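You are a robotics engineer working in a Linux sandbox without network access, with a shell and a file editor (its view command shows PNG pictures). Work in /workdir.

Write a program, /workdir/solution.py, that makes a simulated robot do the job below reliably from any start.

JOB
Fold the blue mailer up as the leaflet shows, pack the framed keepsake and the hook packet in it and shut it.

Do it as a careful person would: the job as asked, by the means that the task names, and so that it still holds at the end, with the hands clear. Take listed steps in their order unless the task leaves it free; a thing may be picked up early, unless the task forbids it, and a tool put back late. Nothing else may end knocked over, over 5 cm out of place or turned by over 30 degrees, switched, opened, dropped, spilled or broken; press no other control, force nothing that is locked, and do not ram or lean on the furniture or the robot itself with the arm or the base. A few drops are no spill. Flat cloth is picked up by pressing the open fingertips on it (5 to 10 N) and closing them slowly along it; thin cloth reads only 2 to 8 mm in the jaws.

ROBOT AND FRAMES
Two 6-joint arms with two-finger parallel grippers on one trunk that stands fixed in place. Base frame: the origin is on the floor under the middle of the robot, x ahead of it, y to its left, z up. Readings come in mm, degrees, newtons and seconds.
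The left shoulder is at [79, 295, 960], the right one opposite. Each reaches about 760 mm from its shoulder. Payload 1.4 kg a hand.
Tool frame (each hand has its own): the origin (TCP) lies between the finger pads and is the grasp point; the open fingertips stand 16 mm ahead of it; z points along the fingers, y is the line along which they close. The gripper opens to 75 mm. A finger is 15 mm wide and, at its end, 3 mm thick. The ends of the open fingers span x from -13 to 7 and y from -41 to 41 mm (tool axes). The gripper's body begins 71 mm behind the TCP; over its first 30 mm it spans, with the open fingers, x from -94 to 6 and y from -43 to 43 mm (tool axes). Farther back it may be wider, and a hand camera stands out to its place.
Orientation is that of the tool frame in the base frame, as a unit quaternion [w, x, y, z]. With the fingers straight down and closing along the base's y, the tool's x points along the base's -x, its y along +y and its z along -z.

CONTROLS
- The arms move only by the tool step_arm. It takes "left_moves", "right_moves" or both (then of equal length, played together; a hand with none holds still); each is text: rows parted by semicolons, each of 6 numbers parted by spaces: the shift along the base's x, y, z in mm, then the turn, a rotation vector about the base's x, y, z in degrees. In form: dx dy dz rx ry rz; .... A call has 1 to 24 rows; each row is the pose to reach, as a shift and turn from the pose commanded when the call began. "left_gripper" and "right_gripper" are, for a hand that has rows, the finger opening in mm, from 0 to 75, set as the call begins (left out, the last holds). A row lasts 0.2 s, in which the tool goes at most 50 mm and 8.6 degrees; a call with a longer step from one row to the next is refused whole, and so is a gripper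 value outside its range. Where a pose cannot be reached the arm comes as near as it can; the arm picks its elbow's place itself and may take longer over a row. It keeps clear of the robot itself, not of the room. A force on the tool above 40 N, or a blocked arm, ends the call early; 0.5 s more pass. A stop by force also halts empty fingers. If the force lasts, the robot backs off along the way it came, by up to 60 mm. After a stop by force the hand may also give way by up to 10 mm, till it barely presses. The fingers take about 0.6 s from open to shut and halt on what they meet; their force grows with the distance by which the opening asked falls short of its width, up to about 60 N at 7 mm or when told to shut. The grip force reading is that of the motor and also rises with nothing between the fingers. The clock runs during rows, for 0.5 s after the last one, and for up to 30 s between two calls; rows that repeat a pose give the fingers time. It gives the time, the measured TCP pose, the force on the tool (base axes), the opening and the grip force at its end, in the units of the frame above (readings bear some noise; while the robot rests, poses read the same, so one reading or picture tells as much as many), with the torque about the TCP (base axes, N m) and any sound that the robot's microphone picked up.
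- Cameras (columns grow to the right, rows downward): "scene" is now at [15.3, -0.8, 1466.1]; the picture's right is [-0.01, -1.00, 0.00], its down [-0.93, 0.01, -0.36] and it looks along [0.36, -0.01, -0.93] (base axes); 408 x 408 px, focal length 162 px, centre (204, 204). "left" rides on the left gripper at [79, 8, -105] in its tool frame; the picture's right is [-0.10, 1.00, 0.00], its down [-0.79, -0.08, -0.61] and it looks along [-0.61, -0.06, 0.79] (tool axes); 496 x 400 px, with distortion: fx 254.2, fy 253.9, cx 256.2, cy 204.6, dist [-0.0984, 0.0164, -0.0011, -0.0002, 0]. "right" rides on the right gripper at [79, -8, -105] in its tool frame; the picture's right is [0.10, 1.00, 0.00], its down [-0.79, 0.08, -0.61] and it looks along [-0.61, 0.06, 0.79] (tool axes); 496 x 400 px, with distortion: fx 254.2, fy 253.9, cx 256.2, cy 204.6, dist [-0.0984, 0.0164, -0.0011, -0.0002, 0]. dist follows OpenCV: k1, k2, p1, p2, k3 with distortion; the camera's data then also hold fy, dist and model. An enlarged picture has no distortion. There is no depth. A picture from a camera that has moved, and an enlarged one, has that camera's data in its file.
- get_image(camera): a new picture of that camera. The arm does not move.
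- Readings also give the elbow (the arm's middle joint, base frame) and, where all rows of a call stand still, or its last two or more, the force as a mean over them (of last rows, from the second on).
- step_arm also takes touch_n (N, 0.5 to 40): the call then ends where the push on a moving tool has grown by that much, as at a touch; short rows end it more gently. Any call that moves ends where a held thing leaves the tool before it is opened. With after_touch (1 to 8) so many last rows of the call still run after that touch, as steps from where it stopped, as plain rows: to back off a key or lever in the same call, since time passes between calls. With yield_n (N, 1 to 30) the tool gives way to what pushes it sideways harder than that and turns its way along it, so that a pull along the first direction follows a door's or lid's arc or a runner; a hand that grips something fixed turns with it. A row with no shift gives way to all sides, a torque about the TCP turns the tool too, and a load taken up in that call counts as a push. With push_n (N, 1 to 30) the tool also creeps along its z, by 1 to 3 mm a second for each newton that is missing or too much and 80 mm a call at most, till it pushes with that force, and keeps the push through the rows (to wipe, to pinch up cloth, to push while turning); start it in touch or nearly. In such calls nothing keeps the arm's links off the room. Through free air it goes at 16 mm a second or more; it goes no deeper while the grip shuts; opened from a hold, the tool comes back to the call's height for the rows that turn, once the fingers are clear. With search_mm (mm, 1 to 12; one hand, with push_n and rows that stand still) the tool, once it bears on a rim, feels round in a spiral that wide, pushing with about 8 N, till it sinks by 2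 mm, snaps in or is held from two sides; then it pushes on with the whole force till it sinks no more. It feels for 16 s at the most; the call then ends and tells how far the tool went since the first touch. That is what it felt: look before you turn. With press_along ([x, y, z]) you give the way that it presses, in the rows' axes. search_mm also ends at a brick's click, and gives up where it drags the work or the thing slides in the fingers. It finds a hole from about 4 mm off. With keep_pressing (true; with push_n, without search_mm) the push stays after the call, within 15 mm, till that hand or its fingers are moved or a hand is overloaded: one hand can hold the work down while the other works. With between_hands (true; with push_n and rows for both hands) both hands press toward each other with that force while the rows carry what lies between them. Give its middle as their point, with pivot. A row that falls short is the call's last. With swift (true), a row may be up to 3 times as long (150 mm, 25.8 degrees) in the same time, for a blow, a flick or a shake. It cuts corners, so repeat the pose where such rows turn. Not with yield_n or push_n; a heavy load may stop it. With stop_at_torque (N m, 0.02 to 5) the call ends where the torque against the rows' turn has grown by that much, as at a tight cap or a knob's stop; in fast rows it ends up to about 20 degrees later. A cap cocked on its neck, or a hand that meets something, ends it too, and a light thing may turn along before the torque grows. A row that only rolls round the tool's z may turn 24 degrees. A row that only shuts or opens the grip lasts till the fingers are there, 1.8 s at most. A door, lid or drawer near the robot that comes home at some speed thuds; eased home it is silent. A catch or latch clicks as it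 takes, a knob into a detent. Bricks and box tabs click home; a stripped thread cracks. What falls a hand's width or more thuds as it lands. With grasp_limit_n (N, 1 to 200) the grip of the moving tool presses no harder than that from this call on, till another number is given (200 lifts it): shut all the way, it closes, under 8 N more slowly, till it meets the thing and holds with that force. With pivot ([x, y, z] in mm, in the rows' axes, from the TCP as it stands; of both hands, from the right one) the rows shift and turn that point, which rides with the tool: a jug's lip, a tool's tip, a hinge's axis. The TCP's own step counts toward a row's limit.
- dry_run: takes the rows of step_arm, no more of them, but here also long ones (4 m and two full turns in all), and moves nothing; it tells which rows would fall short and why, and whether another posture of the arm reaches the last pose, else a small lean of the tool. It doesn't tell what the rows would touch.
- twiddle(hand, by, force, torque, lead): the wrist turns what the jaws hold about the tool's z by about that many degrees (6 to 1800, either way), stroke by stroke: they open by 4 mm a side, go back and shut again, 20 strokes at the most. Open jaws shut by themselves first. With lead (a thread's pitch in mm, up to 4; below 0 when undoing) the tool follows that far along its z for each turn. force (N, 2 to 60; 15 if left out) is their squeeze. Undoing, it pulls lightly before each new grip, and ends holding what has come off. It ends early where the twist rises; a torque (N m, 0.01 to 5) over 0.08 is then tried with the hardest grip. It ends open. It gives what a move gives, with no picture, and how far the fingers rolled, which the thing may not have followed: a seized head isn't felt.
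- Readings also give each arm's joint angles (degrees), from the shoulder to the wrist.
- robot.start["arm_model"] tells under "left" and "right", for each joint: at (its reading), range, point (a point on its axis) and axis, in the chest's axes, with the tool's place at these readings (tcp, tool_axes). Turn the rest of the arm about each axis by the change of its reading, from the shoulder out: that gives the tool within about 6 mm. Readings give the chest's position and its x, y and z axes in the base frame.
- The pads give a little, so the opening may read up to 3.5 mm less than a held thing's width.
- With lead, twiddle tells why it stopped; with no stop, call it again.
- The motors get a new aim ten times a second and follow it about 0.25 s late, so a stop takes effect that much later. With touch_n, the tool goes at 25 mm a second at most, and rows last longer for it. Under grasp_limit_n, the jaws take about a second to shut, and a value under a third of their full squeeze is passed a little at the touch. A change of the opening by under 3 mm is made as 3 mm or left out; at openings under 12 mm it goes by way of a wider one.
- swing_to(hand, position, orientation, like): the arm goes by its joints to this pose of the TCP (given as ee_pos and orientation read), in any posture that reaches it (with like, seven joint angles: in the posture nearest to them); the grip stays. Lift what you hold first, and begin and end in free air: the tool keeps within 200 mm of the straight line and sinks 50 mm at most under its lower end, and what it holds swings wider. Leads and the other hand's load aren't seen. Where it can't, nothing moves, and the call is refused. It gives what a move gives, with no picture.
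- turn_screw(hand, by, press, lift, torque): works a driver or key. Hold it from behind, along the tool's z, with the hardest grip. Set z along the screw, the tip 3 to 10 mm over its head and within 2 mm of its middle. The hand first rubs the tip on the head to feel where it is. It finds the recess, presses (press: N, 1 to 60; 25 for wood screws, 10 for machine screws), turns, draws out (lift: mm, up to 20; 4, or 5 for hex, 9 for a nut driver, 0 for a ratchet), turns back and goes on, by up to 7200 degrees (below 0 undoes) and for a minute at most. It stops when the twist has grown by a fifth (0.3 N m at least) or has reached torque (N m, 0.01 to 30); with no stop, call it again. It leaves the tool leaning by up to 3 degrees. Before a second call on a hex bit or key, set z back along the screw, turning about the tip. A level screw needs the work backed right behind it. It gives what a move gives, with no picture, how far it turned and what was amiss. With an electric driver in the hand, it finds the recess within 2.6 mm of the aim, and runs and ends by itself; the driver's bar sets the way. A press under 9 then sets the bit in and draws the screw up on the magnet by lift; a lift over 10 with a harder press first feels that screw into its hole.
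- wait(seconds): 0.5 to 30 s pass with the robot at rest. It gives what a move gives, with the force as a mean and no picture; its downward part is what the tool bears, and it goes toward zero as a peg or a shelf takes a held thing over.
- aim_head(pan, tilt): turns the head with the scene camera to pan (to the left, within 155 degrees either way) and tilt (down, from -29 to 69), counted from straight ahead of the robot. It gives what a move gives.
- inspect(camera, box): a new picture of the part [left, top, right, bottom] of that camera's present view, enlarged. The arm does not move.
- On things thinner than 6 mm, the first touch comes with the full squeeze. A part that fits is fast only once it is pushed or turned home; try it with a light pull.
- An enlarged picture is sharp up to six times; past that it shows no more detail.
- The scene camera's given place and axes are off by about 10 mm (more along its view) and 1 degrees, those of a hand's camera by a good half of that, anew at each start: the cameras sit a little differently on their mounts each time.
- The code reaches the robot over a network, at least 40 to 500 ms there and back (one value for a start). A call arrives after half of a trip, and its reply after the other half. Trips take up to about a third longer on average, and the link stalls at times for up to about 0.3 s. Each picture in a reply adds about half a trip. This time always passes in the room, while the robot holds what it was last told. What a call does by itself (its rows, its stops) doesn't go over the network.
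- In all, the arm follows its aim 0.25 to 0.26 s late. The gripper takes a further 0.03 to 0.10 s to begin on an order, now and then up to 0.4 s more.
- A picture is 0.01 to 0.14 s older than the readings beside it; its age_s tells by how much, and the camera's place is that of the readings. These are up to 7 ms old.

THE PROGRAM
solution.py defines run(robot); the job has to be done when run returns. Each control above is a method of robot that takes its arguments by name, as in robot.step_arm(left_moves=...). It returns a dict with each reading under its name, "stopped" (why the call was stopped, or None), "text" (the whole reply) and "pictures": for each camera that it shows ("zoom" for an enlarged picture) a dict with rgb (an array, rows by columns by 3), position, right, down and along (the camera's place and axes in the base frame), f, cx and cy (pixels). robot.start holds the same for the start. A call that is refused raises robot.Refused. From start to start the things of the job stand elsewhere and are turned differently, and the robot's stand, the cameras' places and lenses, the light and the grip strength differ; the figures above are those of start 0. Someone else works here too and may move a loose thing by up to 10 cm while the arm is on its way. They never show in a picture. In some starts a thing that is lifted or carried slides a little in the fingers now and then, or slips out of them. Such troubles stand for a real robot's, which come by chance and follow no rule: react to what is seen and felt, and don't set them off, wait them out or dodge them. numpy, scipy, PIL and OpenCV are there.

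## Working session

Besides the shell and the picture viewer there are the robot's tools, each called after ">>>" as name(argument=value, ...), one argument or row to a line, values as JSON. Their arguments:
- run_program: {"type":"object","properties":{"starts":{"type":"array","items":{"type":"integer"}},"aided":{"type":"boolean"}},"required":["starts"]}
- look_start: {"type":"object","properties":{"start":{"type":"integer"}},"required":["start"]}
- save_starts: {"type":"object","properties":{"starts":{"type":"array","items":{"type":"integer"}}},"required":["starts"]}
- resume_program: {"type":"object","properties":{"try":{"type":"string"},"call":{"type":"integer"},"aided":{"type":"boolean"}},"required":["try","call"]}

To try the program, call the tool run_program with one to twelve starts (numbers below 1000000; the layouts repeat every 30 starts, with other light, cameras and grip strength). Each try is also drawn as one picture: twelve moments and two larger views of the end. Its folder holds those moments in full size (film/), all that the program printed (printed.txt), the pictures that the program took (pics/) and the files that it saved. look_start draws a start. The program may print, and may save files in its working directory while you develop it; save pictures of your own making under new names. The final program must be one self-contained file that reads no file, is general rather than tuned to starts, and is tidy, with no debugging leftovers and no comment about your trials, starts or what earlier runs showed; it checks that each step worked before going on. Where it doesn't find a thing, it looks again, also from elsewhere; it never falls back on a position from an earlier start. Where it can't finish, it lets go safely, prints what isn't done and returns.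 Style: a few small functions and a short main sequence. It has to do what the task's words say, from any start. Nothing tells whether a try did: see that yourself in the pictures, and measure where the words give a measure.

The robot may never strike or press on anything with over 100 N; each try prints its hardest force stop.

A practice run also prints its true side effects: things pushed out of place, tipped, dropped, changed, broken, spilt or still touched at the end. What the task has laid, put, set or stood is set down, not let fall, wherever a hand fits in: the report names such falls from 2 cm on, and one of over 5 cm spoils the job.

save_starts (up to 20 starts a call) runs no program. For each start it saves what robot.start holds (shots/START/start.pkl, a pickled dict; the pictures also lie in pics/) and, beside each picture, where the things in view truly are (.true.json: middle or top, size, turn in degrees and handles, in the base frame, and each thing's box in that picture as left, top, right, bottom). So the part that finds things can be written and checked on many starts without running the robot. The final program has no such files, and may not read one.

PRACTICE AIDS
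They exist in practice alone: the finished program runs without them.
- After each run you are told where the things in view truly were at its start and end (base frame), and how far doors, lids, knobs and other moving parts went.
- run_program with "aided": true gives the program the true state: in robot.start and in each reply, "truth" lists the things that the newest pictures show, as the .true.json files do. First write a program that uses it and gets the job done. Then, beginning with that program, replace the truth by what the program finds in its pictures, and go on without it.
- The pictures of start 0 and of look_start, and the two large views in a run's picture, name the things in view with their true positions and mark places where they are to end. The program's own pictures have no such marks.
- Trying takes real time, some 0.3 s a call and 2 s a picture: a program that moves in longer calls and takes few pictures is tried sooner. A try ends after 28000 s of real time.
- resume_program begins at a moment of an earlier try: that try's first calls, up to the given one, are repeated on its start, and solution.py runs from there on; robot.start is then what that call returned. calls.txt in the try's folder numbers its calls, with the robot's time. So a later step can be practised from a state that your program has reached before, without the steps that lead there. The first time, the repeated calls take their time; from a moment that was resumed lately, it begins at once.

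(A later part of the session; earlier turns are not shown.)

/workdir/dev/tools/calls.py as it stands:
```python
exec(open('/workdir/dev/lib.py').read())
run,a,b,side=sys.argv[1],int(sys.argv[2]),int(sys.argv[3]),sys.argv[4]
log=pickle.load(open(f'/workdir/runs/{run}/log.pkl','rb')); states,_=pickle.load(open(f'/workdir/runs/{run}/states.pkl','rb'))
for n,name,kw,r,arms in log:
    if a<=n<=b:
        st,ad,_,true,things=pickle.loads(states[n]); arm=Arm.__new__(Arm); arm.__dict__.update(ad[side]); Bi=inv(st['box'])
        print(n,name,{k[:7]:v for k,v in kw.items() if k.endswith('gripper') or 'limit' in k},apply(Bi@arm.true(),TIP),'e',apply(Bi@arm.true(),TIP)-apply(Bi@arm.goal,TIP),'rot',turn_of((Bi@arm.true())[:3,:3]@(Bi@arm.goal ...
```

View /tmp/ends_087.png

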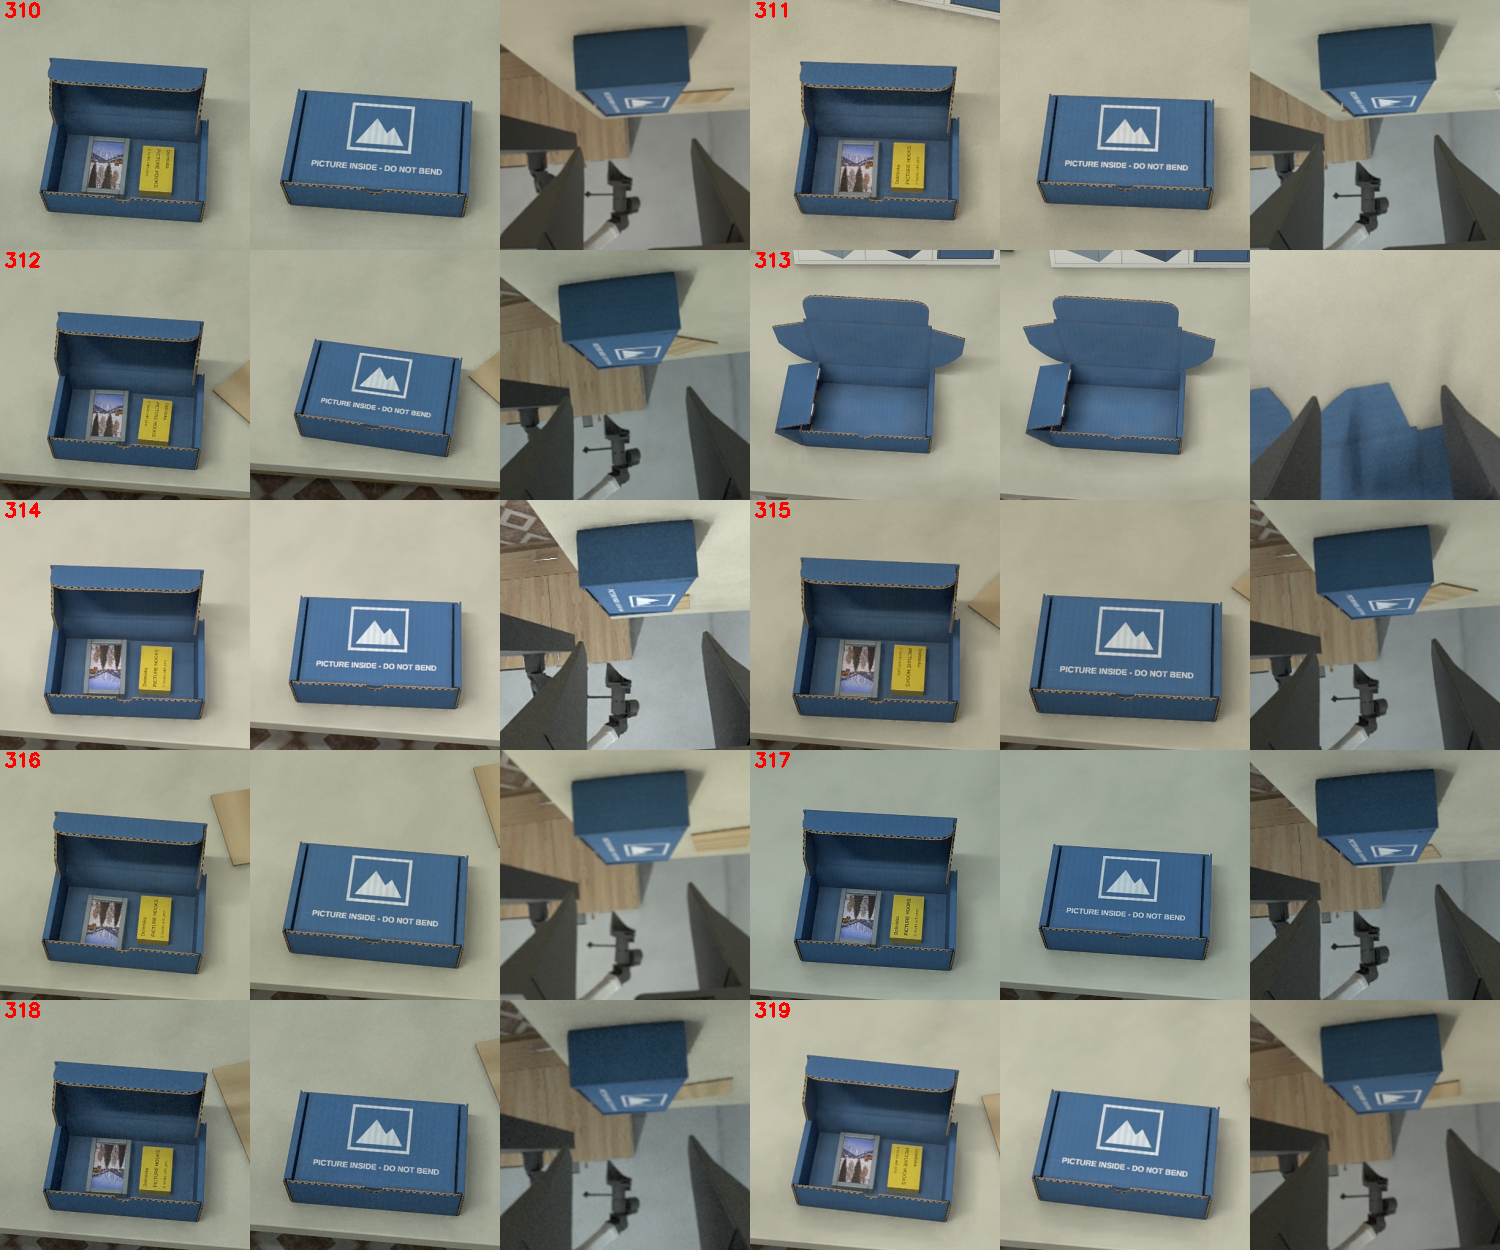

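```bash
cd /workdir; ls | head -30; ls -d runs/*087* 2>/dev/null; ls -d */087* 2>/dev/null; cat dev/c.sh; cat dev/e72.py; cat dev/e74.py; cat dev/mk.sh; cat dev/e40.py
```

```text
__pycache__
dev
pics
runs
shots
solution.py
start0
runs/087_start310
runs/087_start311
runs/087_start312
runs/087_start313
runs/087_start314
runs/087_start315
runs/087_start316
runs/087_start317
runs/087_start318
runs/087_start319
runs/087_start310
runs/087_start311
runs/087_start312
runs/087_start313
runs/087_start314
runs/087_start315
runs/087_start316
runs/087_start317
runs/087_start318
runs/087_start319
#!/bin/bash
# c.sh RUN a b side [creases]: compact per-call trace
python3 /workdir/dev/tools/calls.py "$@" | sed -E "s/ +/ /g; s/step_arm //; s/\{[^}]*\} //; s/\[ /[/g; s/\.\]/]/g; s/\. / /g; s/rot \[[^]]*\] //; s/F \[[^]]*\] //; s/\.[0-9]//g; s/-0/0/g; s/ \]/]/g; s/([ep]) \[/\1[/g" | tr '\n' ';'; echo
MOMENTS = (('077_start295', 561), ('077_start295', 535), ('077_start295', 610), ('082_start308', 404), ('063_start263', 467), ('062_start232', 527))
def resumed(robot):
    def off(r, c):
        l = [x[3] for x in pickle.load(open('/workdir/runs/' + r + '/log.pkl', 'rb'))[:c] if 't' in x[3]][-1]
        return abs(l['t'] - now)
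    robot.start = {**robot.wait(seconds=0.5)}; now = robot.start['t']
    run_, call = min(MOMENTS, key=lambda rc: off(*rc)); print(run_, call)
    return restore(robot, run_, call)
def main(robot):
    rig = resumed(robot)
    look(rig, creases('lid', 'tuck'), {'tuck': 62})
    shut_lid(rig)
    look(rig, {'lid': (-10, 92), 'tuck': (50, 95)}, {'lid': 90, 'tuck': 90}, {'lid': 48, 'tuck': 70})
def walls(rig, tag):
    head_view(rig, apply(rig.box, (0, 0, 30)), 190)
    print(tag, ' | '.join('%.1f %.1f%s %.1f' % (Dev.true[s + ' outer'], Dev.true[s + ' rim'], '' if s + ' rim' in Dev.fresh else '?', Dev.true[s + ' inner']) for s in ('right', 'left')))
def main(robot):
    rig = resumed(robot)
    look(rig, creases('lid')); walls(rig, 'before')
    for side in ('right', 'left'):
        Dev.trace = (side,); press_home(rig, side); Dev.trace = (); walls(rig, side)
    look(rig, creases('lid'))
#!/bin/bash
cd /workdir/dev; cat p[0-9].py dev.py "$@" > ../solution.py; python3 -m py_compile ../solution.py
def main(robot): job(robot)
```

```bash
cd /workdir/dev; cat p1*.py p5*.py
```

```text
# ---------------------------------------------------------------- arms

JOINTS = [0, 1, 3, 4, 5, 6]
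LINK_KG = np.array([0, 1.47, 0.98, 0.47, 0.4, 0.7])
SAG = np.array([0, 0.075, 0.05, 0.2, 0.15, 0])            # degrees per N m of weight
PLAY = np.array([0, 0, 0, 0.12, 0.08, 0.2])               # degrees, taken up by the weight
STIFFNESS = np.array([1.4, 1.4, 1.4, 0.19, 0.19, 0.19])   # N m per degree
FRICTION = np.array([0.22, 0.2, 0.78, 0.7, 0.72, 0.65])   # degrees by which a moving joint trails
DRAG = np.array([0, 0.11, 0, 0, 0, 0])                    # and more of them per N m of weight
DROOP = np.array([0, -0.2, -0.1, 0, 0, 0])
SLOWNESS = np.array([0, 0, 0, 0.6, 0.6, 0.6])             # rows by which a joint lags behind the others
EASING = (1.25, 0.7, 0.35, 0.12, 0)                       # rows' worth of way that is left as a move slows down


class Arm:
    """Kinematics of one arm: as the motors report it, and as calibrated."""

    def __init__(self, start, side):
        model = start['arm_model'][side]
        chest = pose(square(np.array(start['chest axes']).T), start['chest position'])
        self.side = side
        self.zero = np.array(model['at'])[JOINTS]
        self.low, self.high = np.array(model['range'])[JOINTS].T
        self.points = apply(chest, np.array(model['point'])[JOINTS])
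        self.axes = np.array([chest[:3, :3] @ unit(model['axis'][j]) for j in JOINTS])
        self.tool = chest @ pose(square(np.array(model['tool_axes']).T), model['tcp'])
        self.offset, self.stand, self.mount = np.zeros(6), np.eye(4), np.eye(4)
        self.heading, self.surplus = np.zeros(6), np.zeros(6)
        self.q, self.command, self.goal, self.push = self.zero, self.tool, self.tool, np.zeros(6)
        self.opening, self.command_known = start[side + '_opening'], True

    def chain(self, q):
        """Nominal tool pose, and a point on and the direction of each joint axis."""
        T, points, axes = np.eye(4), [], []
        for point, axis, angle in zip(self.points, self.axes, q - self.zero):
            points.append(apply(T, point))
            axes.append(T[:3, :3] @ axis)
            T = T @ about(point, axis, angle)
        return T @ self.tool, np.array(points), np.array(axes)

    def weight(self, q):
        """The torque of the arm's own weight on each joint."""
        T, p, axes = self.chain(q)
        centres = np.array([p[0], (p[1] + p[2]) / 2, (p[2] + p[3]) / 2, p[4], p[5], apply(T, (-40, 0, -85))])
        lever = np.array([LINK_KG[j:] @ (centres[j:] - p[j]) for j in range(6)])
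        return (axes * np.cross(lever, (0, 0, -9.81e-3))).sum(1)

    def sag(self, q):
        torque = self.weight(q)
        return SAG * torque + PLAY * np.tanh(torque / [0.03, 0.03, 0.03, 0.03, 0.03, 0.002])

    def true(self, q=None):
        q = self.q if q is None else q
        return self.stand @ self.chain(q + self.offset + self.sag(q))[0]

    def jacobian(self, q):
        """Nominal tool pose; fingertip shift (mm) and tool turn (degrees) per degree of each joint."""
        T, points, axes = self.chain(q)
        return T, np.vstack([np.radians(np.cross(axes, apply(T, TIP) - points)).T, axes.T])

    def nominal_joints(self, T, q, shift=0.0, margin=0.0):
        """Joint angles for a pose.  Out of reach, the fingertips keep their place and the orientation gives way."""
        low, high = self.low + margin, self.high - margin
        low[2] += 8 * margin   # a straight elbow may flip over
        weight = np.array([1, 1, 1, 0.15, 0.15, 0.15])
        q = np.clip(q, low, high)
        for _ in range(60):
            A, J = self.jacobian(q + shift)
            error = weight * np.r_[apply(T, TIP) - apply(A, TIP), turn_of(T[:3, :3] @ A[:3, :3].T)]
            J = weight[:, None] * J
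            for _ in range(3):
                step = np.linalg.solve(J.T @ J + (2e-4 + 3e-3 * np.linalg.norm(error)) * np.eye(6), J.T @ error)
                stuck = ((q <= low) & (step < 0)) | ((q >= high) & (step > 0))
                if not stuck.any():
                    break
                J[:, stuck] = 0
            size = np.abs(step).max()
            q = np.clip(q + step * min(1, 15 / (size + 1e-9)), low, high)
            if size < 0.01:
                break
        return q

    def joints_for(self, T, q=None):
        """Motor angles that put the true tool at T."""
        q = self.q if q is None else q
        for _ in range(2):
            q = self.nominal_joints(inv(self.stand) @ T, q, self.offset + self.sag(q), margin=3.0)
        return q

    def update(self, reading):
        self.q = self.nominal_joints(read_pose(reading, self.side), np.array(reading[self.side + '_joint angles'])[JOINTS])
        self.opening = reading[self.side + '_opening']

    def lead(self, q):
        """Degrees by which each joint's command has to run ahead against its friction."""
        return self.heading * (FRICTION + DRAG * np.abs(self.weight(q))) + DROOP + self.surplus

    def make_up(self):
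        """Add to the lead, for a short way, what the free arm has fallen short of its goal."""
        miss = self.joints_for(self.goal) - self.q
        self.surplus = np.clip(self.surplus + 0.8 * miss * (miss * self.heading > 0), -1.2, 1.2)

    def lack(self):
        """The further force at the fingertips that would bring them to their goal."""
        J = self.jacobian(self.q)[1][:3]
        softness = np.degrees(J / STIFFNESS @ J.T) / 1000
        return np.linalg.solve(softness + 0.3 * np.eye(3), apply(self.goal, TIP) - apply(self.true(), TIP))

    def commands(self, path, push):
        """Poses to command so that the soft, sticky joints follow the path, with a force and moment at the fingertips."""
        joints, out = [self.q], []
        for T in path:
            joints.append(self.joints_for(T, joints[-1]))
        last = self.q
        for q, ahead, force in zip(joints[1:], joints[2:] + joints[-1:], push):
            give = self.jacobian(q)[1].T @ np.r_[np.degrees(force[:3]), force[3:]] / 1000 * (1 / STIFFNESS + SAG)
            moving = np.abs(q - last) > 0.08
            self.surplus *= np.where(moving, (np.sign(q - last) == self.heading) * np.exp(-np.abs(q - last) / 6), 1)
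            self.heading, last = np.where(moving, np.sign(q - last), self.heading), np.where(moving, q, last)
            q = q + give + self.lead(q) + SLOWNESS * (ahead - q)
            out.append(self.chain(np.clip(q, self.low + 0.3, self.high - 0.3))[0])
        return out

    def rows(self, poses):
        """The text that commands these poses."""
        moves = [np.r_[T[:3, 3] - self.command[:3, 3], turn_of(T[:3, :3] @ self.command[:3, :3].T)] for T in poses]
        return '; '.join(' '.join('%.3f' % x for x in move) for move in moves)


class Rig:
    """The robot: both arms, the cameras and what is known of the mailer."""

    def __init__(self, robot):
        self.robot = robot
        self.reading = robot.start
        self.arms = {side: Arm(robot.start, side) for side in SIDES}
        for arm in self.arms.values():
            arm.update(robot.start)
            arm.command = arm.goal = read_pose(robot.start, arm.side)
        self.whole, self.head_fix = None, np.eye(4)   # the scene camera's full view and the correction of its pose
        self.edge, self.room = None, None             # the table's front edge and the map of free room on it
        self.box, self.angles = None, dict.fromkeys(PANELS, 0.0)
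        self.clicks = 0
        self.taken_at = None                          # where the right hand picked up what it holds

    def call(self, name, **arguments):
        reply = getattr(self.robot, name)(**arguments)
        if 'left_ee_pos' in reply:
            self.reading = reply
            self.clicks += reply['text'].count('click')
            for arm in self.arms.values():
                arm.update(reply)
        return reply

    def send(self, commands, carrying=False, **options):
        """Play commanded poses, split into rows of a length that is allowed."""
        rows = {side: [] for side in commands}
        last = {side: self.arms[side].command for side in commands}
        for step in zip(*commands.values()):
            step = dict(zip(commands, step))
            sizes = [max(np.linalg.norm(T[:3, 3] - last[s][:3, 3]) / 44, gap(T, last[s])[1] / 8) for s, T in step.items()]
            count = int(max(sizes)) + 1
            for side, T in step.items():
                rows[side] += [between(last[side], T, (i + 1) / count) for i in range(count)]
            last = step
        done, count = 0, len(rows[side])
        while done < count:
            for side, poses in rows.items():
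                arm, poses = self.arms[side], poses[done:done + 24]
                options[side + '_moves'] = arm.rows(poses)
                arm.command = poses[-1]
            reply = self.call('step_arm', **options)
            if reply['stopped'] or 'out of reach' in reply['text']:
                row = re.search(r'row (\d+).*left the tool', reply['stopped'] or '')
                go_on = bool(row) and not carrying
                self.recover(SIDES if reply['stopped'] else rows, rows, go_on)
                if not go_on:
                    return False
                rest = {side: poses[min(done + int(row[1]), count - 1):] for side, poses in rows.items()}
                return self.send(rest, **{key: value for key, value in options.items() if not key.endswith('_moves')})
            done += 24
        return True

    def recover(self, sides, moving, go_on):
        """After a stop, make the places where the hands rest their commanded poses, and renew any pressure."""
        pressing = {side: self.arms[side].command for side in sides if side not in moving and self.arms[side].push.any()}
        for side in sides:
            arm = self.arms[side]
            arm.command = read_pose(self.reading, side)
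            if side in moving and not go_on:
                arm.goal, arm.push = arm.true(), np.zeros(6)
            try:
                self.call('swing_to', hand=side, position=self.reading[side + '_ee_pos'],
                          orientation=self.reading[side + '_orientation'], like=self.reading[side + '_joint angles'])
                arm.command_known = True
            except self.robot.Refused:
                arm.command_known = False
        if pressing:
            self.send({side: [between(self.arms[side].command, T, t) for t in np.linspace(0.1, 1, 10)]
                       for side, T in pressing.items()}, carrying=True)

    def move(self, left=None, right=None, pace=20, grip=None, push=None, hold=0, rows=1, ease=True, **options):
        """Take one or both tools through true poses, by at most `pace` mm a row.

        grip and push map a side to its finger opening and to the force that it is to exert.
        """
        ways = {side: way if isinstance(way, list) else [way]
                for side, way in (('left', left), ('right', right)) if way is not None}
        for side, opening in (grip or {}).items():
            options[side + '_gripper'] = opening
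            ways.setdefault(side, [self.arms[side].goal])
        legs = max(len(way) for way in ways.values())
        ways = {side: [self.arms[side].goal] + way + way[-1:] * (legs - len(way)) for side, way in ways.items()}
        counts = [int(max(max(d / pace, a / pace * 5) for d, a in (gap(w[i], w[i + 1]) for w in ways.values()))) + 1
                  for i in range(legs)]
        counts[-1] += max(0, rows - sum(counts))
        shares = [np.arange(1, n + 1) / n for n in counts]
        if ease:
            shares[-1] = np.r_[shares[-1][:-2], [1 - rest / counts[-1] for rest in EASING if rest < counts[-1]]]
        commands = {}
        for side, way in ways.items():
            arm = self.arms[side]
            path = [between(way[i], way[i + 1], t) for i in range(legs) for t in shares[i]]
            force = np.r_[(push or {}).get(side, ()), np.zeros(6)][:6]
            commands[side] = arm.commands(path, np.linspace(np.r_[arm.push, 0, 0, 0][:6], force, len(path) + 1)[1:])
            commands[side] += commands[side][-1:] * hold
            arm.goal, arm.push = way[-1], force
        return self.send(commands, **options)

    def force_through(self, side, stages, most=6, **options):
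        """Follow stages of (pose, opening, expected force), correcting the force by what the fingertips are off."""
        arm, extra = self.arms[side], np.zeros(3)
        for T, opening, force in stages:
            self.move(grip={side: opening}, push={side: force + extra}, **{side: T}, **options)
            if gap(arm.true(), T)[0] > 24:
                raise Mishap(f'the {side} hand was held up')
            extra = np.clip(extra + 0.7 * arm.lack() * (1, 0.3, 1), -most, most)

    def settle(self, *sides, within=1.0):
        """Bring free hands right onto their goals."""
        self.call('wait', seconds=0.5)
        for _ in range(3):
            off = {side: arm.goal for side in sides for arm in [self.arms[side]] if gap(arm.true(), arm.goal)[0] > within}
            if not off:
                return
            for side in off:
                self.arms[side].make_up()
            self.move(hold=2, **off)

    def swing(self, **targets):
        """Go to joint angles in free air."""
        count = int(max(np.abs(q - self.arms[side].q).max() for side, q in targets.items()) / 7) + 1
        commands = {}
        for side, q in targets.items():
            arm = self.arms[side]
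            arm.heading, arm.surplus = np.sign(q - arm.q), np.zeros(6)
            commands[side] = [arm.chain(arm.q + (q - arm.q) * (i + 1) / count + arm.lead(q))[0] for i in range(count)]
            arm.goal = arm.true(q)
        self.send(commands)
        self.recover([side for side in targets if not self.arms[side].command_known], targets, False)



# ---------------------------------------------------------------- basic moves

CORNER = np.array([5.0, 0.0, 16.0])   # the fingertips' foremost corner when the hand leans toward its camera
READY = np.array([0, 60, 90, 50, 90, 0.0])
OTHER = {'left': 'right', 'right': 'left'}


def hand(yaw=0.0, roll=0.0, pitch=0.0):
    """Fingers down, then leaned back by pitch and to the right by roll, then turned by yaw."""
    return rot(z=yaw) @ rot(x=roll) @ rot(y=-pitch) @ DOWN


def tool(rig, place, R, point=TIP):
    """The tool pose with one of its points at a place in the mailer's frame."""
    return rig.box @ pose(R, np.asarray(place, float) - R @ point)


def raised(T, height):
    return pose(p=(0, 0, height)) @ T


def on_panel(rig, name, point, **angles):
    """A point of the flat blank, where it now is in the mailer's frame."""
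    return apply(panel_frames(np.eye(4), {**rig.angles, **angles})[name], point)


def aside(rig, side):
    """A tool pose well clear of the mailer, beside it."""
    s = SIDES[side]
    return tool(rig, (-10, 240 * s, 170), hand(0, -s * 25, 15))


def come(rig, side, T=None):
    """Swing a hand to a pose in free air, by default beside the mailer."""
    rig.swing(**{side: rig.arms[side].joints_for(aside(rig, side) if T is None else T, READY)})


def hold_down(rig, side, place, R, force, opening):
    """Press the fingertips on the mailer's floor and leave them there."""
    on = tool(rig, (*place, CARD), R, CORNER)
    come(rig, side)
    rig.move(grip={side: opening}, pace=40, grasp_limit_n=200, **{side: [raised(on, 120), raised(on, 12)]})
    rig.settle(side, within=2)
    confirm(rig)
    rig.move(push={side: (0, 0, -4)}, pace=6, **{side: on})
    rig.move(push={side: (0, 0, -force)}, rows=4, **{side: on})


def hold_floor(rig, side):
    hold_down(rig, side, (-14, 42 * SIDES[side]), hand(-22 * SIDES[side], -6 * SIDES[side], 26), 25, 0)


def relax(rig, side):
    """Take the pressure off a hand, where it is."""
    arm = rig.arms[side]
    rig.move(rows=4, **{side: arm.goal if gap(arm.true(), arm.goal)[0] < 10 else arm.true()})


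def stand_back(rig, side):
    relax(rig, side)
    rig.move(pace=30, **{side: [raised(rig.arms[side].goal, height) for height in (10, 120)]})
    rig.move(pace=40, **{side: aside(rig, side)})


def pinch(rig, side):
    """Shut the fingers on a single layer of card."""
    rig.move(grip={side: 0}, push={side: rig.arms[side].push}, grasp_limit_n=200, hold=4)
    if not 0.8 < rig.arms[side].opening < 5:
        raise Mishap(f'the {side} hand did not get hold of the card')


def withdraw(rig):
    """Put back what is held, take off all pressure, let go of any card and draw both hands back the way they came."""
    if rig.taken_at is not None:
        goal, back, rig.taken_at = rig.arms['right'].goal, rig.taken_at, None
        rig.move(right=[raised(goal, TABLE + 105 - goal[2, 3]), raised(back, 80), back])
        rig.move(grip={'right': 75}, grasp_limit_n=200, hold=3)
    for side, arm in rig.arms.items():
        if arm.push.any():
            relax(rig, side)
    for side, arm in rig.arms.items():
        if np.linalg.norm(apply(inv(rig.box), arm.goal[:3, 3])[:2]) < 400 or arm.goal[2, 3] < TABLE + 100:
            rig.move(grip={side: min(arm.opening + 20, 75)}, grasp_limit_n=200, hold=2)
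            back = arm.goal @ pose(p=(0, 0, -45))
            rig.move(**{side: [back, raised(back, max(0, TABLE + 130 - back[2, 3]))]})


def slide(rig, target):
    """Drag the flat blank to a pose with a fingertip of each hand on its side panels."""
    def at(box, side):
        s = SIDES[side]
        return pose(R := hand(-48 * s, 0, 28), apply(box, (0, 134 * s, CARD)) - R @ CORNER)

    beyond = between(rig.box, target, 1.12)
    rig.swing(**{side: arm.joints_for(raised(at(rig.box, side), 110), READY) for side, arm in rig.arms.items()})
    rig.move(grip=dict.fromkeys(SIDES, 0), grasp_limit_n=200, **{side: raised(at(rig.box, side), 14) for side in SIDES})
    confirm(rig)
    rig.move(push=dict.fromkeys(SIDES, (0, 0, -4)), pace=6, **{side: at(rig.box, side) for side in SIDES})
    rig.move(push=dict.fromkeys(SIDES, (0, 0, -9)), rows=3, **{side: at(rig.box, side) for side in SIDES})
    ways = {side: (at(beyond, side) - at(rig.box, side))[:3, 3] for side in SIDES}
    pull = {side: 4.5 * way / max(np.linalg.norm(way), 10) + (0, 0, -9) for side, way in ways.items()}
    for shares in ([0.1], [0.4, 0.7, 1]):
        rig.move(push=pull, pace=12, **{side: [at(between(rig.box, beyond, t), side) for t in shares] for side in SIDES})
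    rig.move(rows=3, **{side: at(beyond, side) for side in SIDES})
    rig.move(pace=30, **{side: [raised(at(beyond, side), height) for height in (10, 120)] for side in SIDES})
```

```bash
cd /workdir/runs/087_start313; ls; cat printed.txt | tail -20; wc -l calls.txt; grep -n "inspect\|get_image" calls.txt | tail -40 | cut -c1-140; ls pics | tail -40
```

```text
calls.txt
film
film.png
pics
printed.txt
solution.py
The job is not done; it failed at: locking the left wall
486 calls.txt
47:47 68.9 s get_image
50:50 72.6 s get_image
53:53 75.6 s get_image
56:56 78.7 s get_image
59:59 82.2 s get_image
62:62 88.7 s inspect
63:63 88.8 s get_image
64:64 94.5 s inspect
67:67 102.3 s inspect
75:75 118.7 s inspect
79:79 126.7 s inspect
91:91 152.1 s inspect
97:97 163.8 s inspect
110:110 193.3 s inspect
116:116 208.9 s inspect
135:135 254.3 s inspect
139:139 262.4 s inspect
167:167 347.7 s inspect
171:171 356.5 s inspect
178:178 371.4 s inspect
182:182 379.2 s inspect
203:203 447.1 s inspect
207:207 455.9 s inspect
215:215 473.0 s inspect
216:216 473.3 s inspect
217:217 474.5 s inspect
221:221 481.6 s inspect
242:242 554.5 s inspect
247:247 565.8 s inspect
268:268 637.2 s inspect
273:273 648.0 s inspect
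285:285 687.1 s inspect
289:289 694.8 s inspect
326:326 786.1 s inspect
331:331 796.6 s inspect
379:379 899.1 s inspect
385:385 913.3 s inspect
433:433 1017.7 s inspect
438:438 1030.0 s inspect
486:486 1134.1 s inspect
221_zoom.json
221_zoom.png
244_zoom.json
244_zoom.png
249_zoom.json
249_zoom.png
257_zoom.json
257_zoom.png
258_zoom.json
258_zoom.png
259_zoom.json
259_zoom.png
264_zoom.json
264_zoom.png
287_zoom.json
287_zoom.png
292_zoom.json
292_zoom.png
316_zoom.json
316_zoom.png
321_zoom.json
321_zoom.png
334_zoom.json
334_zoom.png
338_zoom.json
338_zoom.png
377_zoom.json
377_zoom.png
383_zoom.json
383_zoom.png
433_zoom.json
433_zoom.png
439_zoom.json
439_zoom.png
489_zoom.json
489_zoom.png
495_zoom.json
495_zoom.png
544_zoom.json
544_zoom.png
```

```bash
cd /workdir/dev; cat dev.py; cat tools/calls.py
```

```text
# ======== development aids
import pickle, sys, time, os
np.set_printoptions(precision=1, suppress=True, linewidth=170)
class Tee:
    def __init__(s): s.f = open('out.txt', 'w')
    def write(s, x): s.f.write(x); s.f.flush()
    def flush(s): pass
NAMES = {'front wall': 'front', 'back wall': 'back', 'lid': 'lid', 'tuck flap': 'tuck'}
for _s in SIDES:
    NAMES.update({f'{_s} {a}': f'{_s} {b}' for a, b in (('front ear', 'front ear'), ('back ear', 'back ear'), ('outer wall', 'outer'), ('wall top', 'rim'), ('inner wall', 'inner'), ('lid wing', 'wing'))})
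SHORT = {n: {'front': 'F', 'back': 'B', 'lid': 'L', 'tuck': 'T'}.get(n) or ''.join(w[0] for w in n.split()) for n in NAMES.values()}
class Dev:
    shown = {}; trace = (); states = {}; head = None
    n = 0; true = {}; truebox = None; things = {}; log = []; fresh = set(); views = []
_call = Rig.call
def dcall(self, name, **kw):
    r = _call(self, name, **kw); Dev.n += 1; Dev.rig = self
    if r.get('sound') or r.get('sounds'): print('   SOUND', Dev.n, r.get('sound') or r.get('sounds'))
    if r.get('stopped'): print('   STOP', Dev.n, r['stopped'])
    elif name == 'step_arm':
        extra = [l for l in r['text'].split('\n') if l and not l.startswith(('t:', 'left_', 'right_', 'chest', 'head pan', 'left joints allow', 'right joints allow', 'stops so far'))]
        if extra: print('   NOTE', Dev.n, ' | '.join(extra)[:250])
    if r.get('truth'):
        Dev.fresh = set(); A = []; Q = []
        for t in r['truth']:
            n = t['name'].replace('blue mailer ', ''); Dev.things[n] = t
            if n in NAMES:
                Dev.true[NAMES[n]] = t['now']; Dev.fresh.add(NAMES[n])
        m = Dev.things.get('blue mailer')
        if m: Dev.truebox = flat_pose(*m['centre'][:2], m['yaw'] + 90)
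    Dev.log.append((Dev.n, name, kw, {k: v for k, v in r.items() if k != 'pictures'}, {s: (a.q.copy(), a.command.copy(), a.goal.copy()) for s, a in self.arms.items()}))
    Dev.states[Dev.n] = pickle.dumps(({k: v for k, v in self.__dict__.items() if k not in ('robot', 'arms', 'reading', 'whole', 'room')}, {s: a.__dict__ for s, a in self.arms.items()}, Dev.n, Dev.true, Dev.things))
    Dev.head = (self.whole.__dict__ if self.whole else None, self.room)
    if name == 'wait' and kw['seconds'] > 3: show(self, 'held', *near_hands(self))
    return r
Rig.call = dcall
def show(rig, tag='', *sides):
    m = Dev.things.get('blue mailer')
    s = '#%d %s | ' % (Dev.n, tag)
    if m:
        d = place_of(inv(rig.box) @ Dev.truebox @ getattr(rig, 'gauge', np.eye(4)))
        if np.abs(d).max() > 1.5: s += 'd(%d %d %d) ' % tuple(np.round(d))
        if m['tilt'] or m['centre'][2] > 742: s += 'tilt %d z %d ' % (m['tilt'], m['centre'][2] - 741)
        s += ' '.join('%s=%d%s' % (SHORT[n], round(a), '' if n in Dev.fresh else '?') for n in PANELS for a in [Dev.true.get(n, 0)] if abs(a - Dev.shown.get(n, 0)) >= 1.5 or (tag == '' and abs(a) >= 1.5))
        Dev.shown.update({n: a for n, a in Dev.true.items() if abs(a - Dev.shown.get(n, 0)) >= 1.5})
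    for h in sides:
        a = rig.arms[h]; Bi = inv(rig.box)
        s += ' | %s %s e%s F%s o%.0f' % (h[0], apply(Bi @ a.true(), TIP), apply(Bi @ a.true(), TIP) - apply(Bi @ a.goal, TIP), np.round(Bi[:3, :3] @ rig.reading[h + '_ft_force']).astype(int), a.opening)
        if np.abs(a.push[:3]).max() > .5: s += ' p%s' % np.round(Bi[:3, :3] @ a.push[:3]).astype(int)
    print(s)
def snap(rig, name, cam='scene', at=(30, 0, 30), radius=190):
    v = head_view(rig, apply(rig.box, at), radius) if cam == 'scene' else hand_view(rig, cam)
    cv2.imwrite(name + '.png', v.rgb[:, :, ::-1])
    pickle.dump((v.__dict__, rig.box, dict(Dev.true), Dev.truebox, {s: (a.true(), a.opening, a.q) for s, a in rig.arms.items()}), open(name + '.pkl', 'wb'))
    return v
def restore(robot, path, call=None):
    if call is None: st, arms, Dev.n, Dev.true, Dev.things = pickle.load(open('/workdir/runs/' + path, 'rb'))
    else:
        Dev.states, head = pickle.load(open('/workdir/runs/' + path + '/states.pkl', 'rb')); Dev.states = {k: v for k, v in Dev.states.items() if k <= call}
        st, arms, Dev.n, Dev.true, Dev.things = pickle.loads(Dev.states[call]); w = View.__new__(View); w.__dict__.update(head[0]); st.update(whole=w, room=head[1])
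    rig = Dev.rig = Rig.__new__(Rig); rig.clicks = 0; rig.taken_at = None; rig.__dict__.update(st); rig.robot = robot; rig.reading = robot.start; rig.arms = {}
    for s, d in arms.items():
        a = Arm.__new__(Arm); a.__dict__.update(d); rig.arms[s] = a; a.__dict__.setdefault('surplus', np.zeros(6))
    m = Dev.things.get('blue mailer')
    if m: Dev.truebox = flat_pose(*m['centre'][:2], m['yaw'] + 90)
    return rig
job = run
def run(robot):
    sys.stdout = Tee(); t = time.time()
    try: main(robot)
    except Exception:
        import traceback; traceback.print_exc(file=sys.stdout)
    finally:
        pickle.dump(Dev.log, open('log.pkl', 'wb')); pickle.dump((Dev.states, Dev.head), open('states.pkl', 'wb')); print('real %.0f s' % (time.time() - t))
_move = Rig.move
def dmove(self, *a, **kw):
    r = _move(self, *a, **kw)
    if Dev.trace: show(self, '.', *Dev.trace)
    return r
Rig.move = dmove
def sync(rig):
    if not hasattr(rig, 'gauge'): rig.gauge = inv(Dev.truebox) @ rig.box
    rig.box = Dev.truebox @ rig.gauge
    rig.angles.update({n: a for n, a in Dev.true.items()})

def seen(rig, view, box, angles, free, bad):
    """log a vision result against the truth"""
    t = Dev.truebox
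    line = '#%d %s bad %.3f' % (Dev.n, 'confirm' if free is None else 'look', bad)
    d = place_of(inv(rig.box) @ box)
    if free is not None: line += ' at %s' % np.round(place_of(box)).astype(int)
    line += ' moved %s' % d
    if t is not None:
        if not hasattr(rig, 'gauge'): rig.gauge = inv(t) @ rig.box
        line += ' err %s' % place_of(inv(t @ rig.gauge) @ box)
        if free is not None: line += ' | ' + ' '.join('%s=%d(%+d%s)' % (SHORT[n], round(angles[n]), round(angles[n] - Dev.true.get(n, 0)), '' if n in Dev.fresh else '?') for n in PANELS if n in free or abs(angles[n] - Dev.true.get(n, 0)) > 6)
    elif free: line += ' | ' + ' '.join('%s=%d' % (SHORT[n], round(angles[n])) for n in free)
    if free is not None or bad > 0.02 or (np.abs(d) > (3, 3, 1.5)).any(): print(line)
    name = 'v%03d' % Dev.n
    pickle.dump((view.__dict__, rig.box, dict(rig.angles), box, angles, free, dict(Dev.true), t, {s: a.__dict__ for s, a in rig.arms.items()}), open(name + '.pkl', 'wb'))
    im = view.rgb.copy(); im[cv2.Canny((draw_mailer(view, box, angles) * 255).astype(np.uint8), 100, 200) > 0] = (255, 0, 0)
    cv2.imwrite(name + '.png', im[:, :, ::-1])

def spotted(rig, view, name, found):
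    t = Dev.things.get(name); line = '#%d %s %s' % (Dev.n, 'hand' if view.dist.any() else 'head', name.split()[1])
    im = view.rgb.copy()
    if found is None: line += ' NOT FOUND'
    else:
        line += ' %s z%d' % (place_of(found), found[2, 3]); a, b, c = GOODS[name]
        cv2.polylines(im, [np.round(view.project(apply(found, [(a/2, b/2, c), (-a/2, b/2, c), (-a/2, -b/2, c), (a/2, -b/2, c)]))).astype(np.int32)], True, (255, 0, 0))
    if t: line += ' true %s %d tilt %s' % (t['centre'], (t['yaw'] + 90 * ('keep' in name)) % 180, t['tilt'])
    print(line); cv2.imwrite('g%03d.png' % Dev.n, im[:, :, ::-1])
    pickle.dump((view.__dict__, Dev.things, {s: a.__dict__ for s, a in rig.arms.items()}, rig.box), open('g%03d.pkl' % Dev.n, 'wb'))

def near_hands(rig):
    return [s for s, a in rig.arms.items() if rig.box is not None and np.linalg.norm(apply(inv(rig.box) @ a.true(), TIP)) < 260]
def hook(name, after=None, before=None):
    f = globals()[name]
    def g(*a, **kw):
        if before: before(*a, **kw)
        r = f(*a, **kw)
        if after: after(r, *a, **kw)
        return r
    globals()[name] = g
def _fitted(r, view, hidden, box, angles, free):
    caller = sys._getframe(2).f_code.co_name
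    seen(Dev.rig, view, r[0], r[1], None if caller == 'confirm' else free, r[2])
hook('fit_mailer', _fitted)
hook('find_good', lambda r, view, name, *a: spotted(Dev.rig, view, name, r))
hook('fit_calibration', lambda r, rig, *a: (print('calibration share %.2f' % r, Dev.n, place_of(rig.box), *[x.offset for x in rig.arms.values()]), rig.__dict__.pop('gauge', 0)))
hook('survey', lambda r, rig: cv2.imwrite('room%d.png' % Dev.n, np.clip(rig.room * 2 + 60 * (rig.room > 0), 0, 255).astype(np.uint8)[::-1, ::-1]))
hook('pinch', lambda r, rig, side: show(rig, 'pinch %.1f' % rig.arms[side].opening, side))
hook('pick', lambda r, rig, *a: show(rig, 'gripped', 'right'))
hook('roll_side', lambda r, rig, *a: show(rig, 'clicks %d' % rig.clicks))
for _n in ('slide', 'carry'):
    hook(_n, before=lambda rig, target: print('position', place_of(rig.box), '->', place_of(target), 'edge', rig.edge))
_achieve = achieve
def achieve(rig, what, step, *a, **kw):
    def logged(rig):
        print('==', what, Dev.n); step(rig)
    return _achieve(rig, what, logged, *a, **kw)
exec(open('/workdir/dev/lib.py').read())
run,a,b,side=sys.argv[1],int(sys.argv[2]),int(sys.argv[3]),sys.argv[4]
log=pickle.load(open(f'/workdir/runs/{run}/log.pkl','rb')); states,_=pickle.load(open(f'/workdir/runs/{run}/states.pkl','rb'))
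for n,name,kw,r,arms in log:
    if a<=n<=b:
        st,ad,_,true,things=pickle.loads(states[n]); arm=Arm.__new__(Arm); arm.__dict__.update(ad[side]); Bi=inv(st['box'])
        print(n,name,{k[:7]:v for k,v in kw.items() if k.endswith('gripper') or 'limit' in k},apply(Bi@arm.true(),TIP),'e',apply(Bi@arm.true(),TIP)-apply(Bi@arm.goal,TIP),'rot',turn_of((Bi@arm.true())[:3,:3]@(Bi@arm.goal)[:3,:3].T),'F',np.round(r.get(side+'_ft_force',[0])),'p',np.round(arm.push[:3]),'o%.0f'%arm.opening,' '.join('%s=%d'%(SHORT[k],true[k]) for k in true if SHORT[k] in sys.argv[5:]))
```

```bash
cd /workdir/runs/087_start313; python3 - <<'E'
import cv2,numpy as np
ims=[cv2.resize(cv2.imread(f'pics/{n}_zoom.png'),(500,500)) for n in (377,383,433,439,489,495)]
cv2.imwrite('/tmp/a.png',np.vstack([np.hstack(ims[:3]),np.hstack(ims[3:])]))
E
sed -n 326,380p calls.txt | tr '\n' ';'
```

```text
326 786.1 s inspect;327 790.3 s step_arm;328 793.7 s step_arm;329 794.7 s wait;330 796.5 s step_arm;331 796.6 s inspect;332 798.6 s step_arm;333 800.6 s step_arm;334 802.4 s step_arm;335 804.4 s step_arm;336 806.6 s step_arm;337 810.6 s step_arm;338 812.2 s step_arm;339 813.8 s step_arm;340 815.4 s step_arm;341 817.4 s step_arm;342 820.8 s step_arm;343 824.2 s step_arm;344 827.0 s step_arm;345 828.9 s step_arm;346 830.7 s step_arm;347 833.3 s step_arm;348 835.3 s step_arm;349 837.9 s step_arm;350 839.7 s step_arm;351 841.4 s step_arm;352 843.2 s step_arm;353 845.0 s step_arm;354 846.8 s step_arm;355 848.6 s step_arm;356 851.2 s step_arm;357 853.2 s step_arm;358 855.8 s step_arm;359 857.5 s step_arm;360 859.3 s step_arm;361 861.1 s step_arm;362 862.9 s step_arm;363 864.7 s step_arm;364 866.5 s step_arm;365 869.1 s step_arm;366 871.1 s step_arm;367 873.7 s step_arm;368 875.5 s step_arm;369 877.2 s step_arm;370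 879.0 s step_arm;371 880.8 s step_arm;372 882.6 s step_arm;373 884.9 s step_arm;374 888.5 s step_arm;375 890.5 s step_arm;376 892.8 s step_arm;377 895.2 s step_arm;378 899.0 s step_arm;379 899.1 s inspect;380 904.9 s step_arm;
```

View /tmp/a.png

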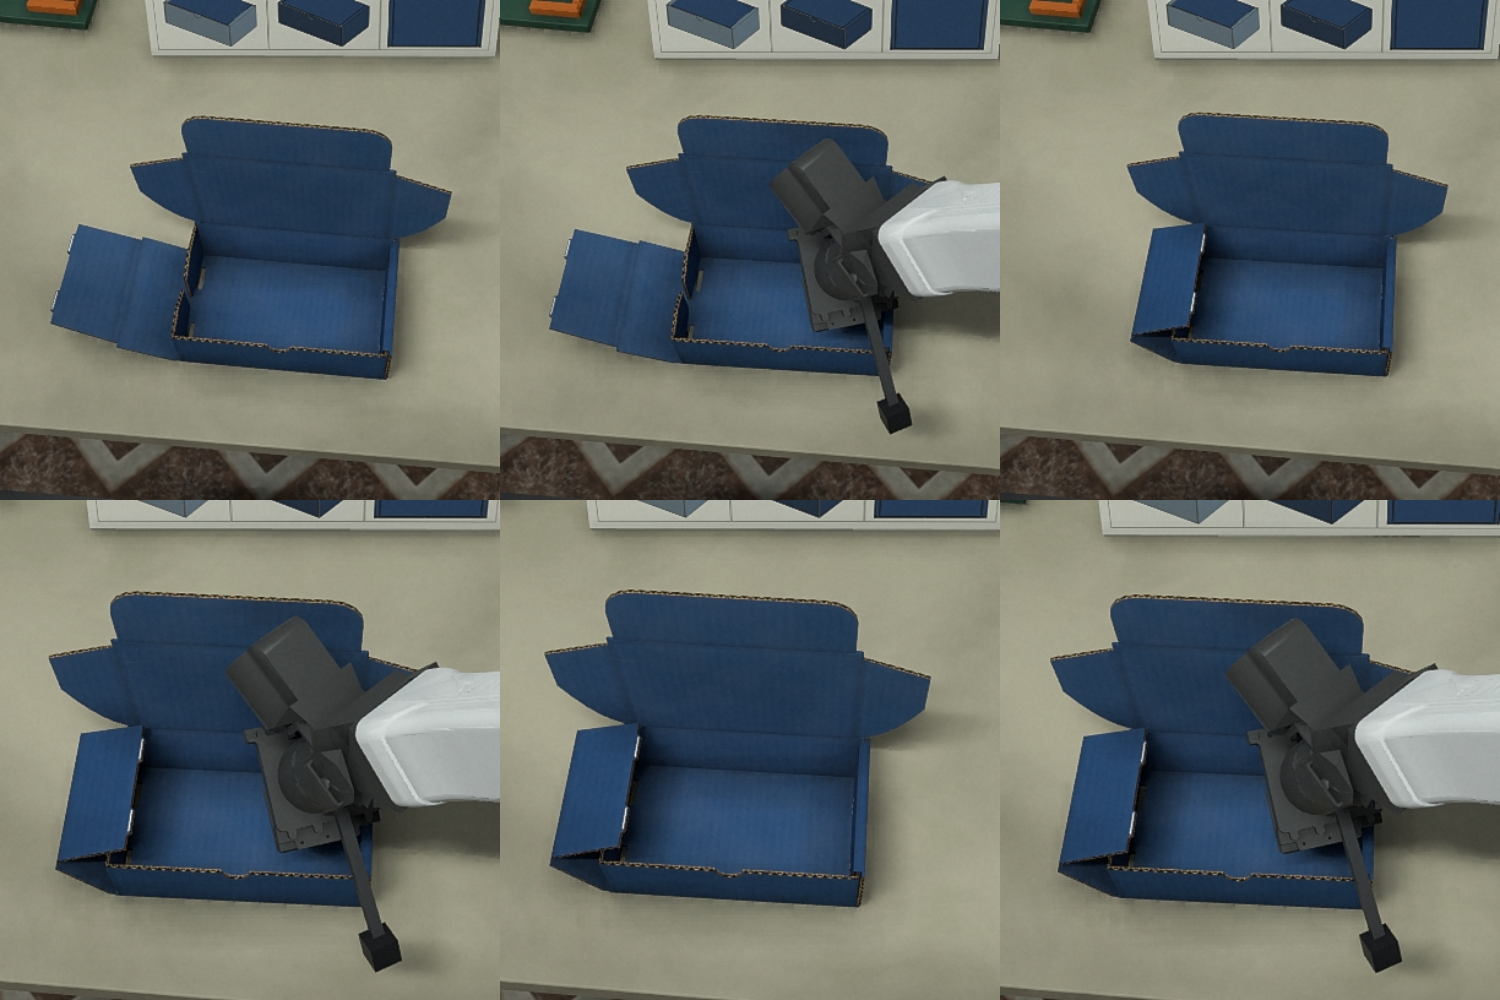

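```bash
cd /workdir/dev; mkdir -p bak/C; cp p[0-9].py bak/C/; ./mk.sh e40.py
```

```text
(no output)
```

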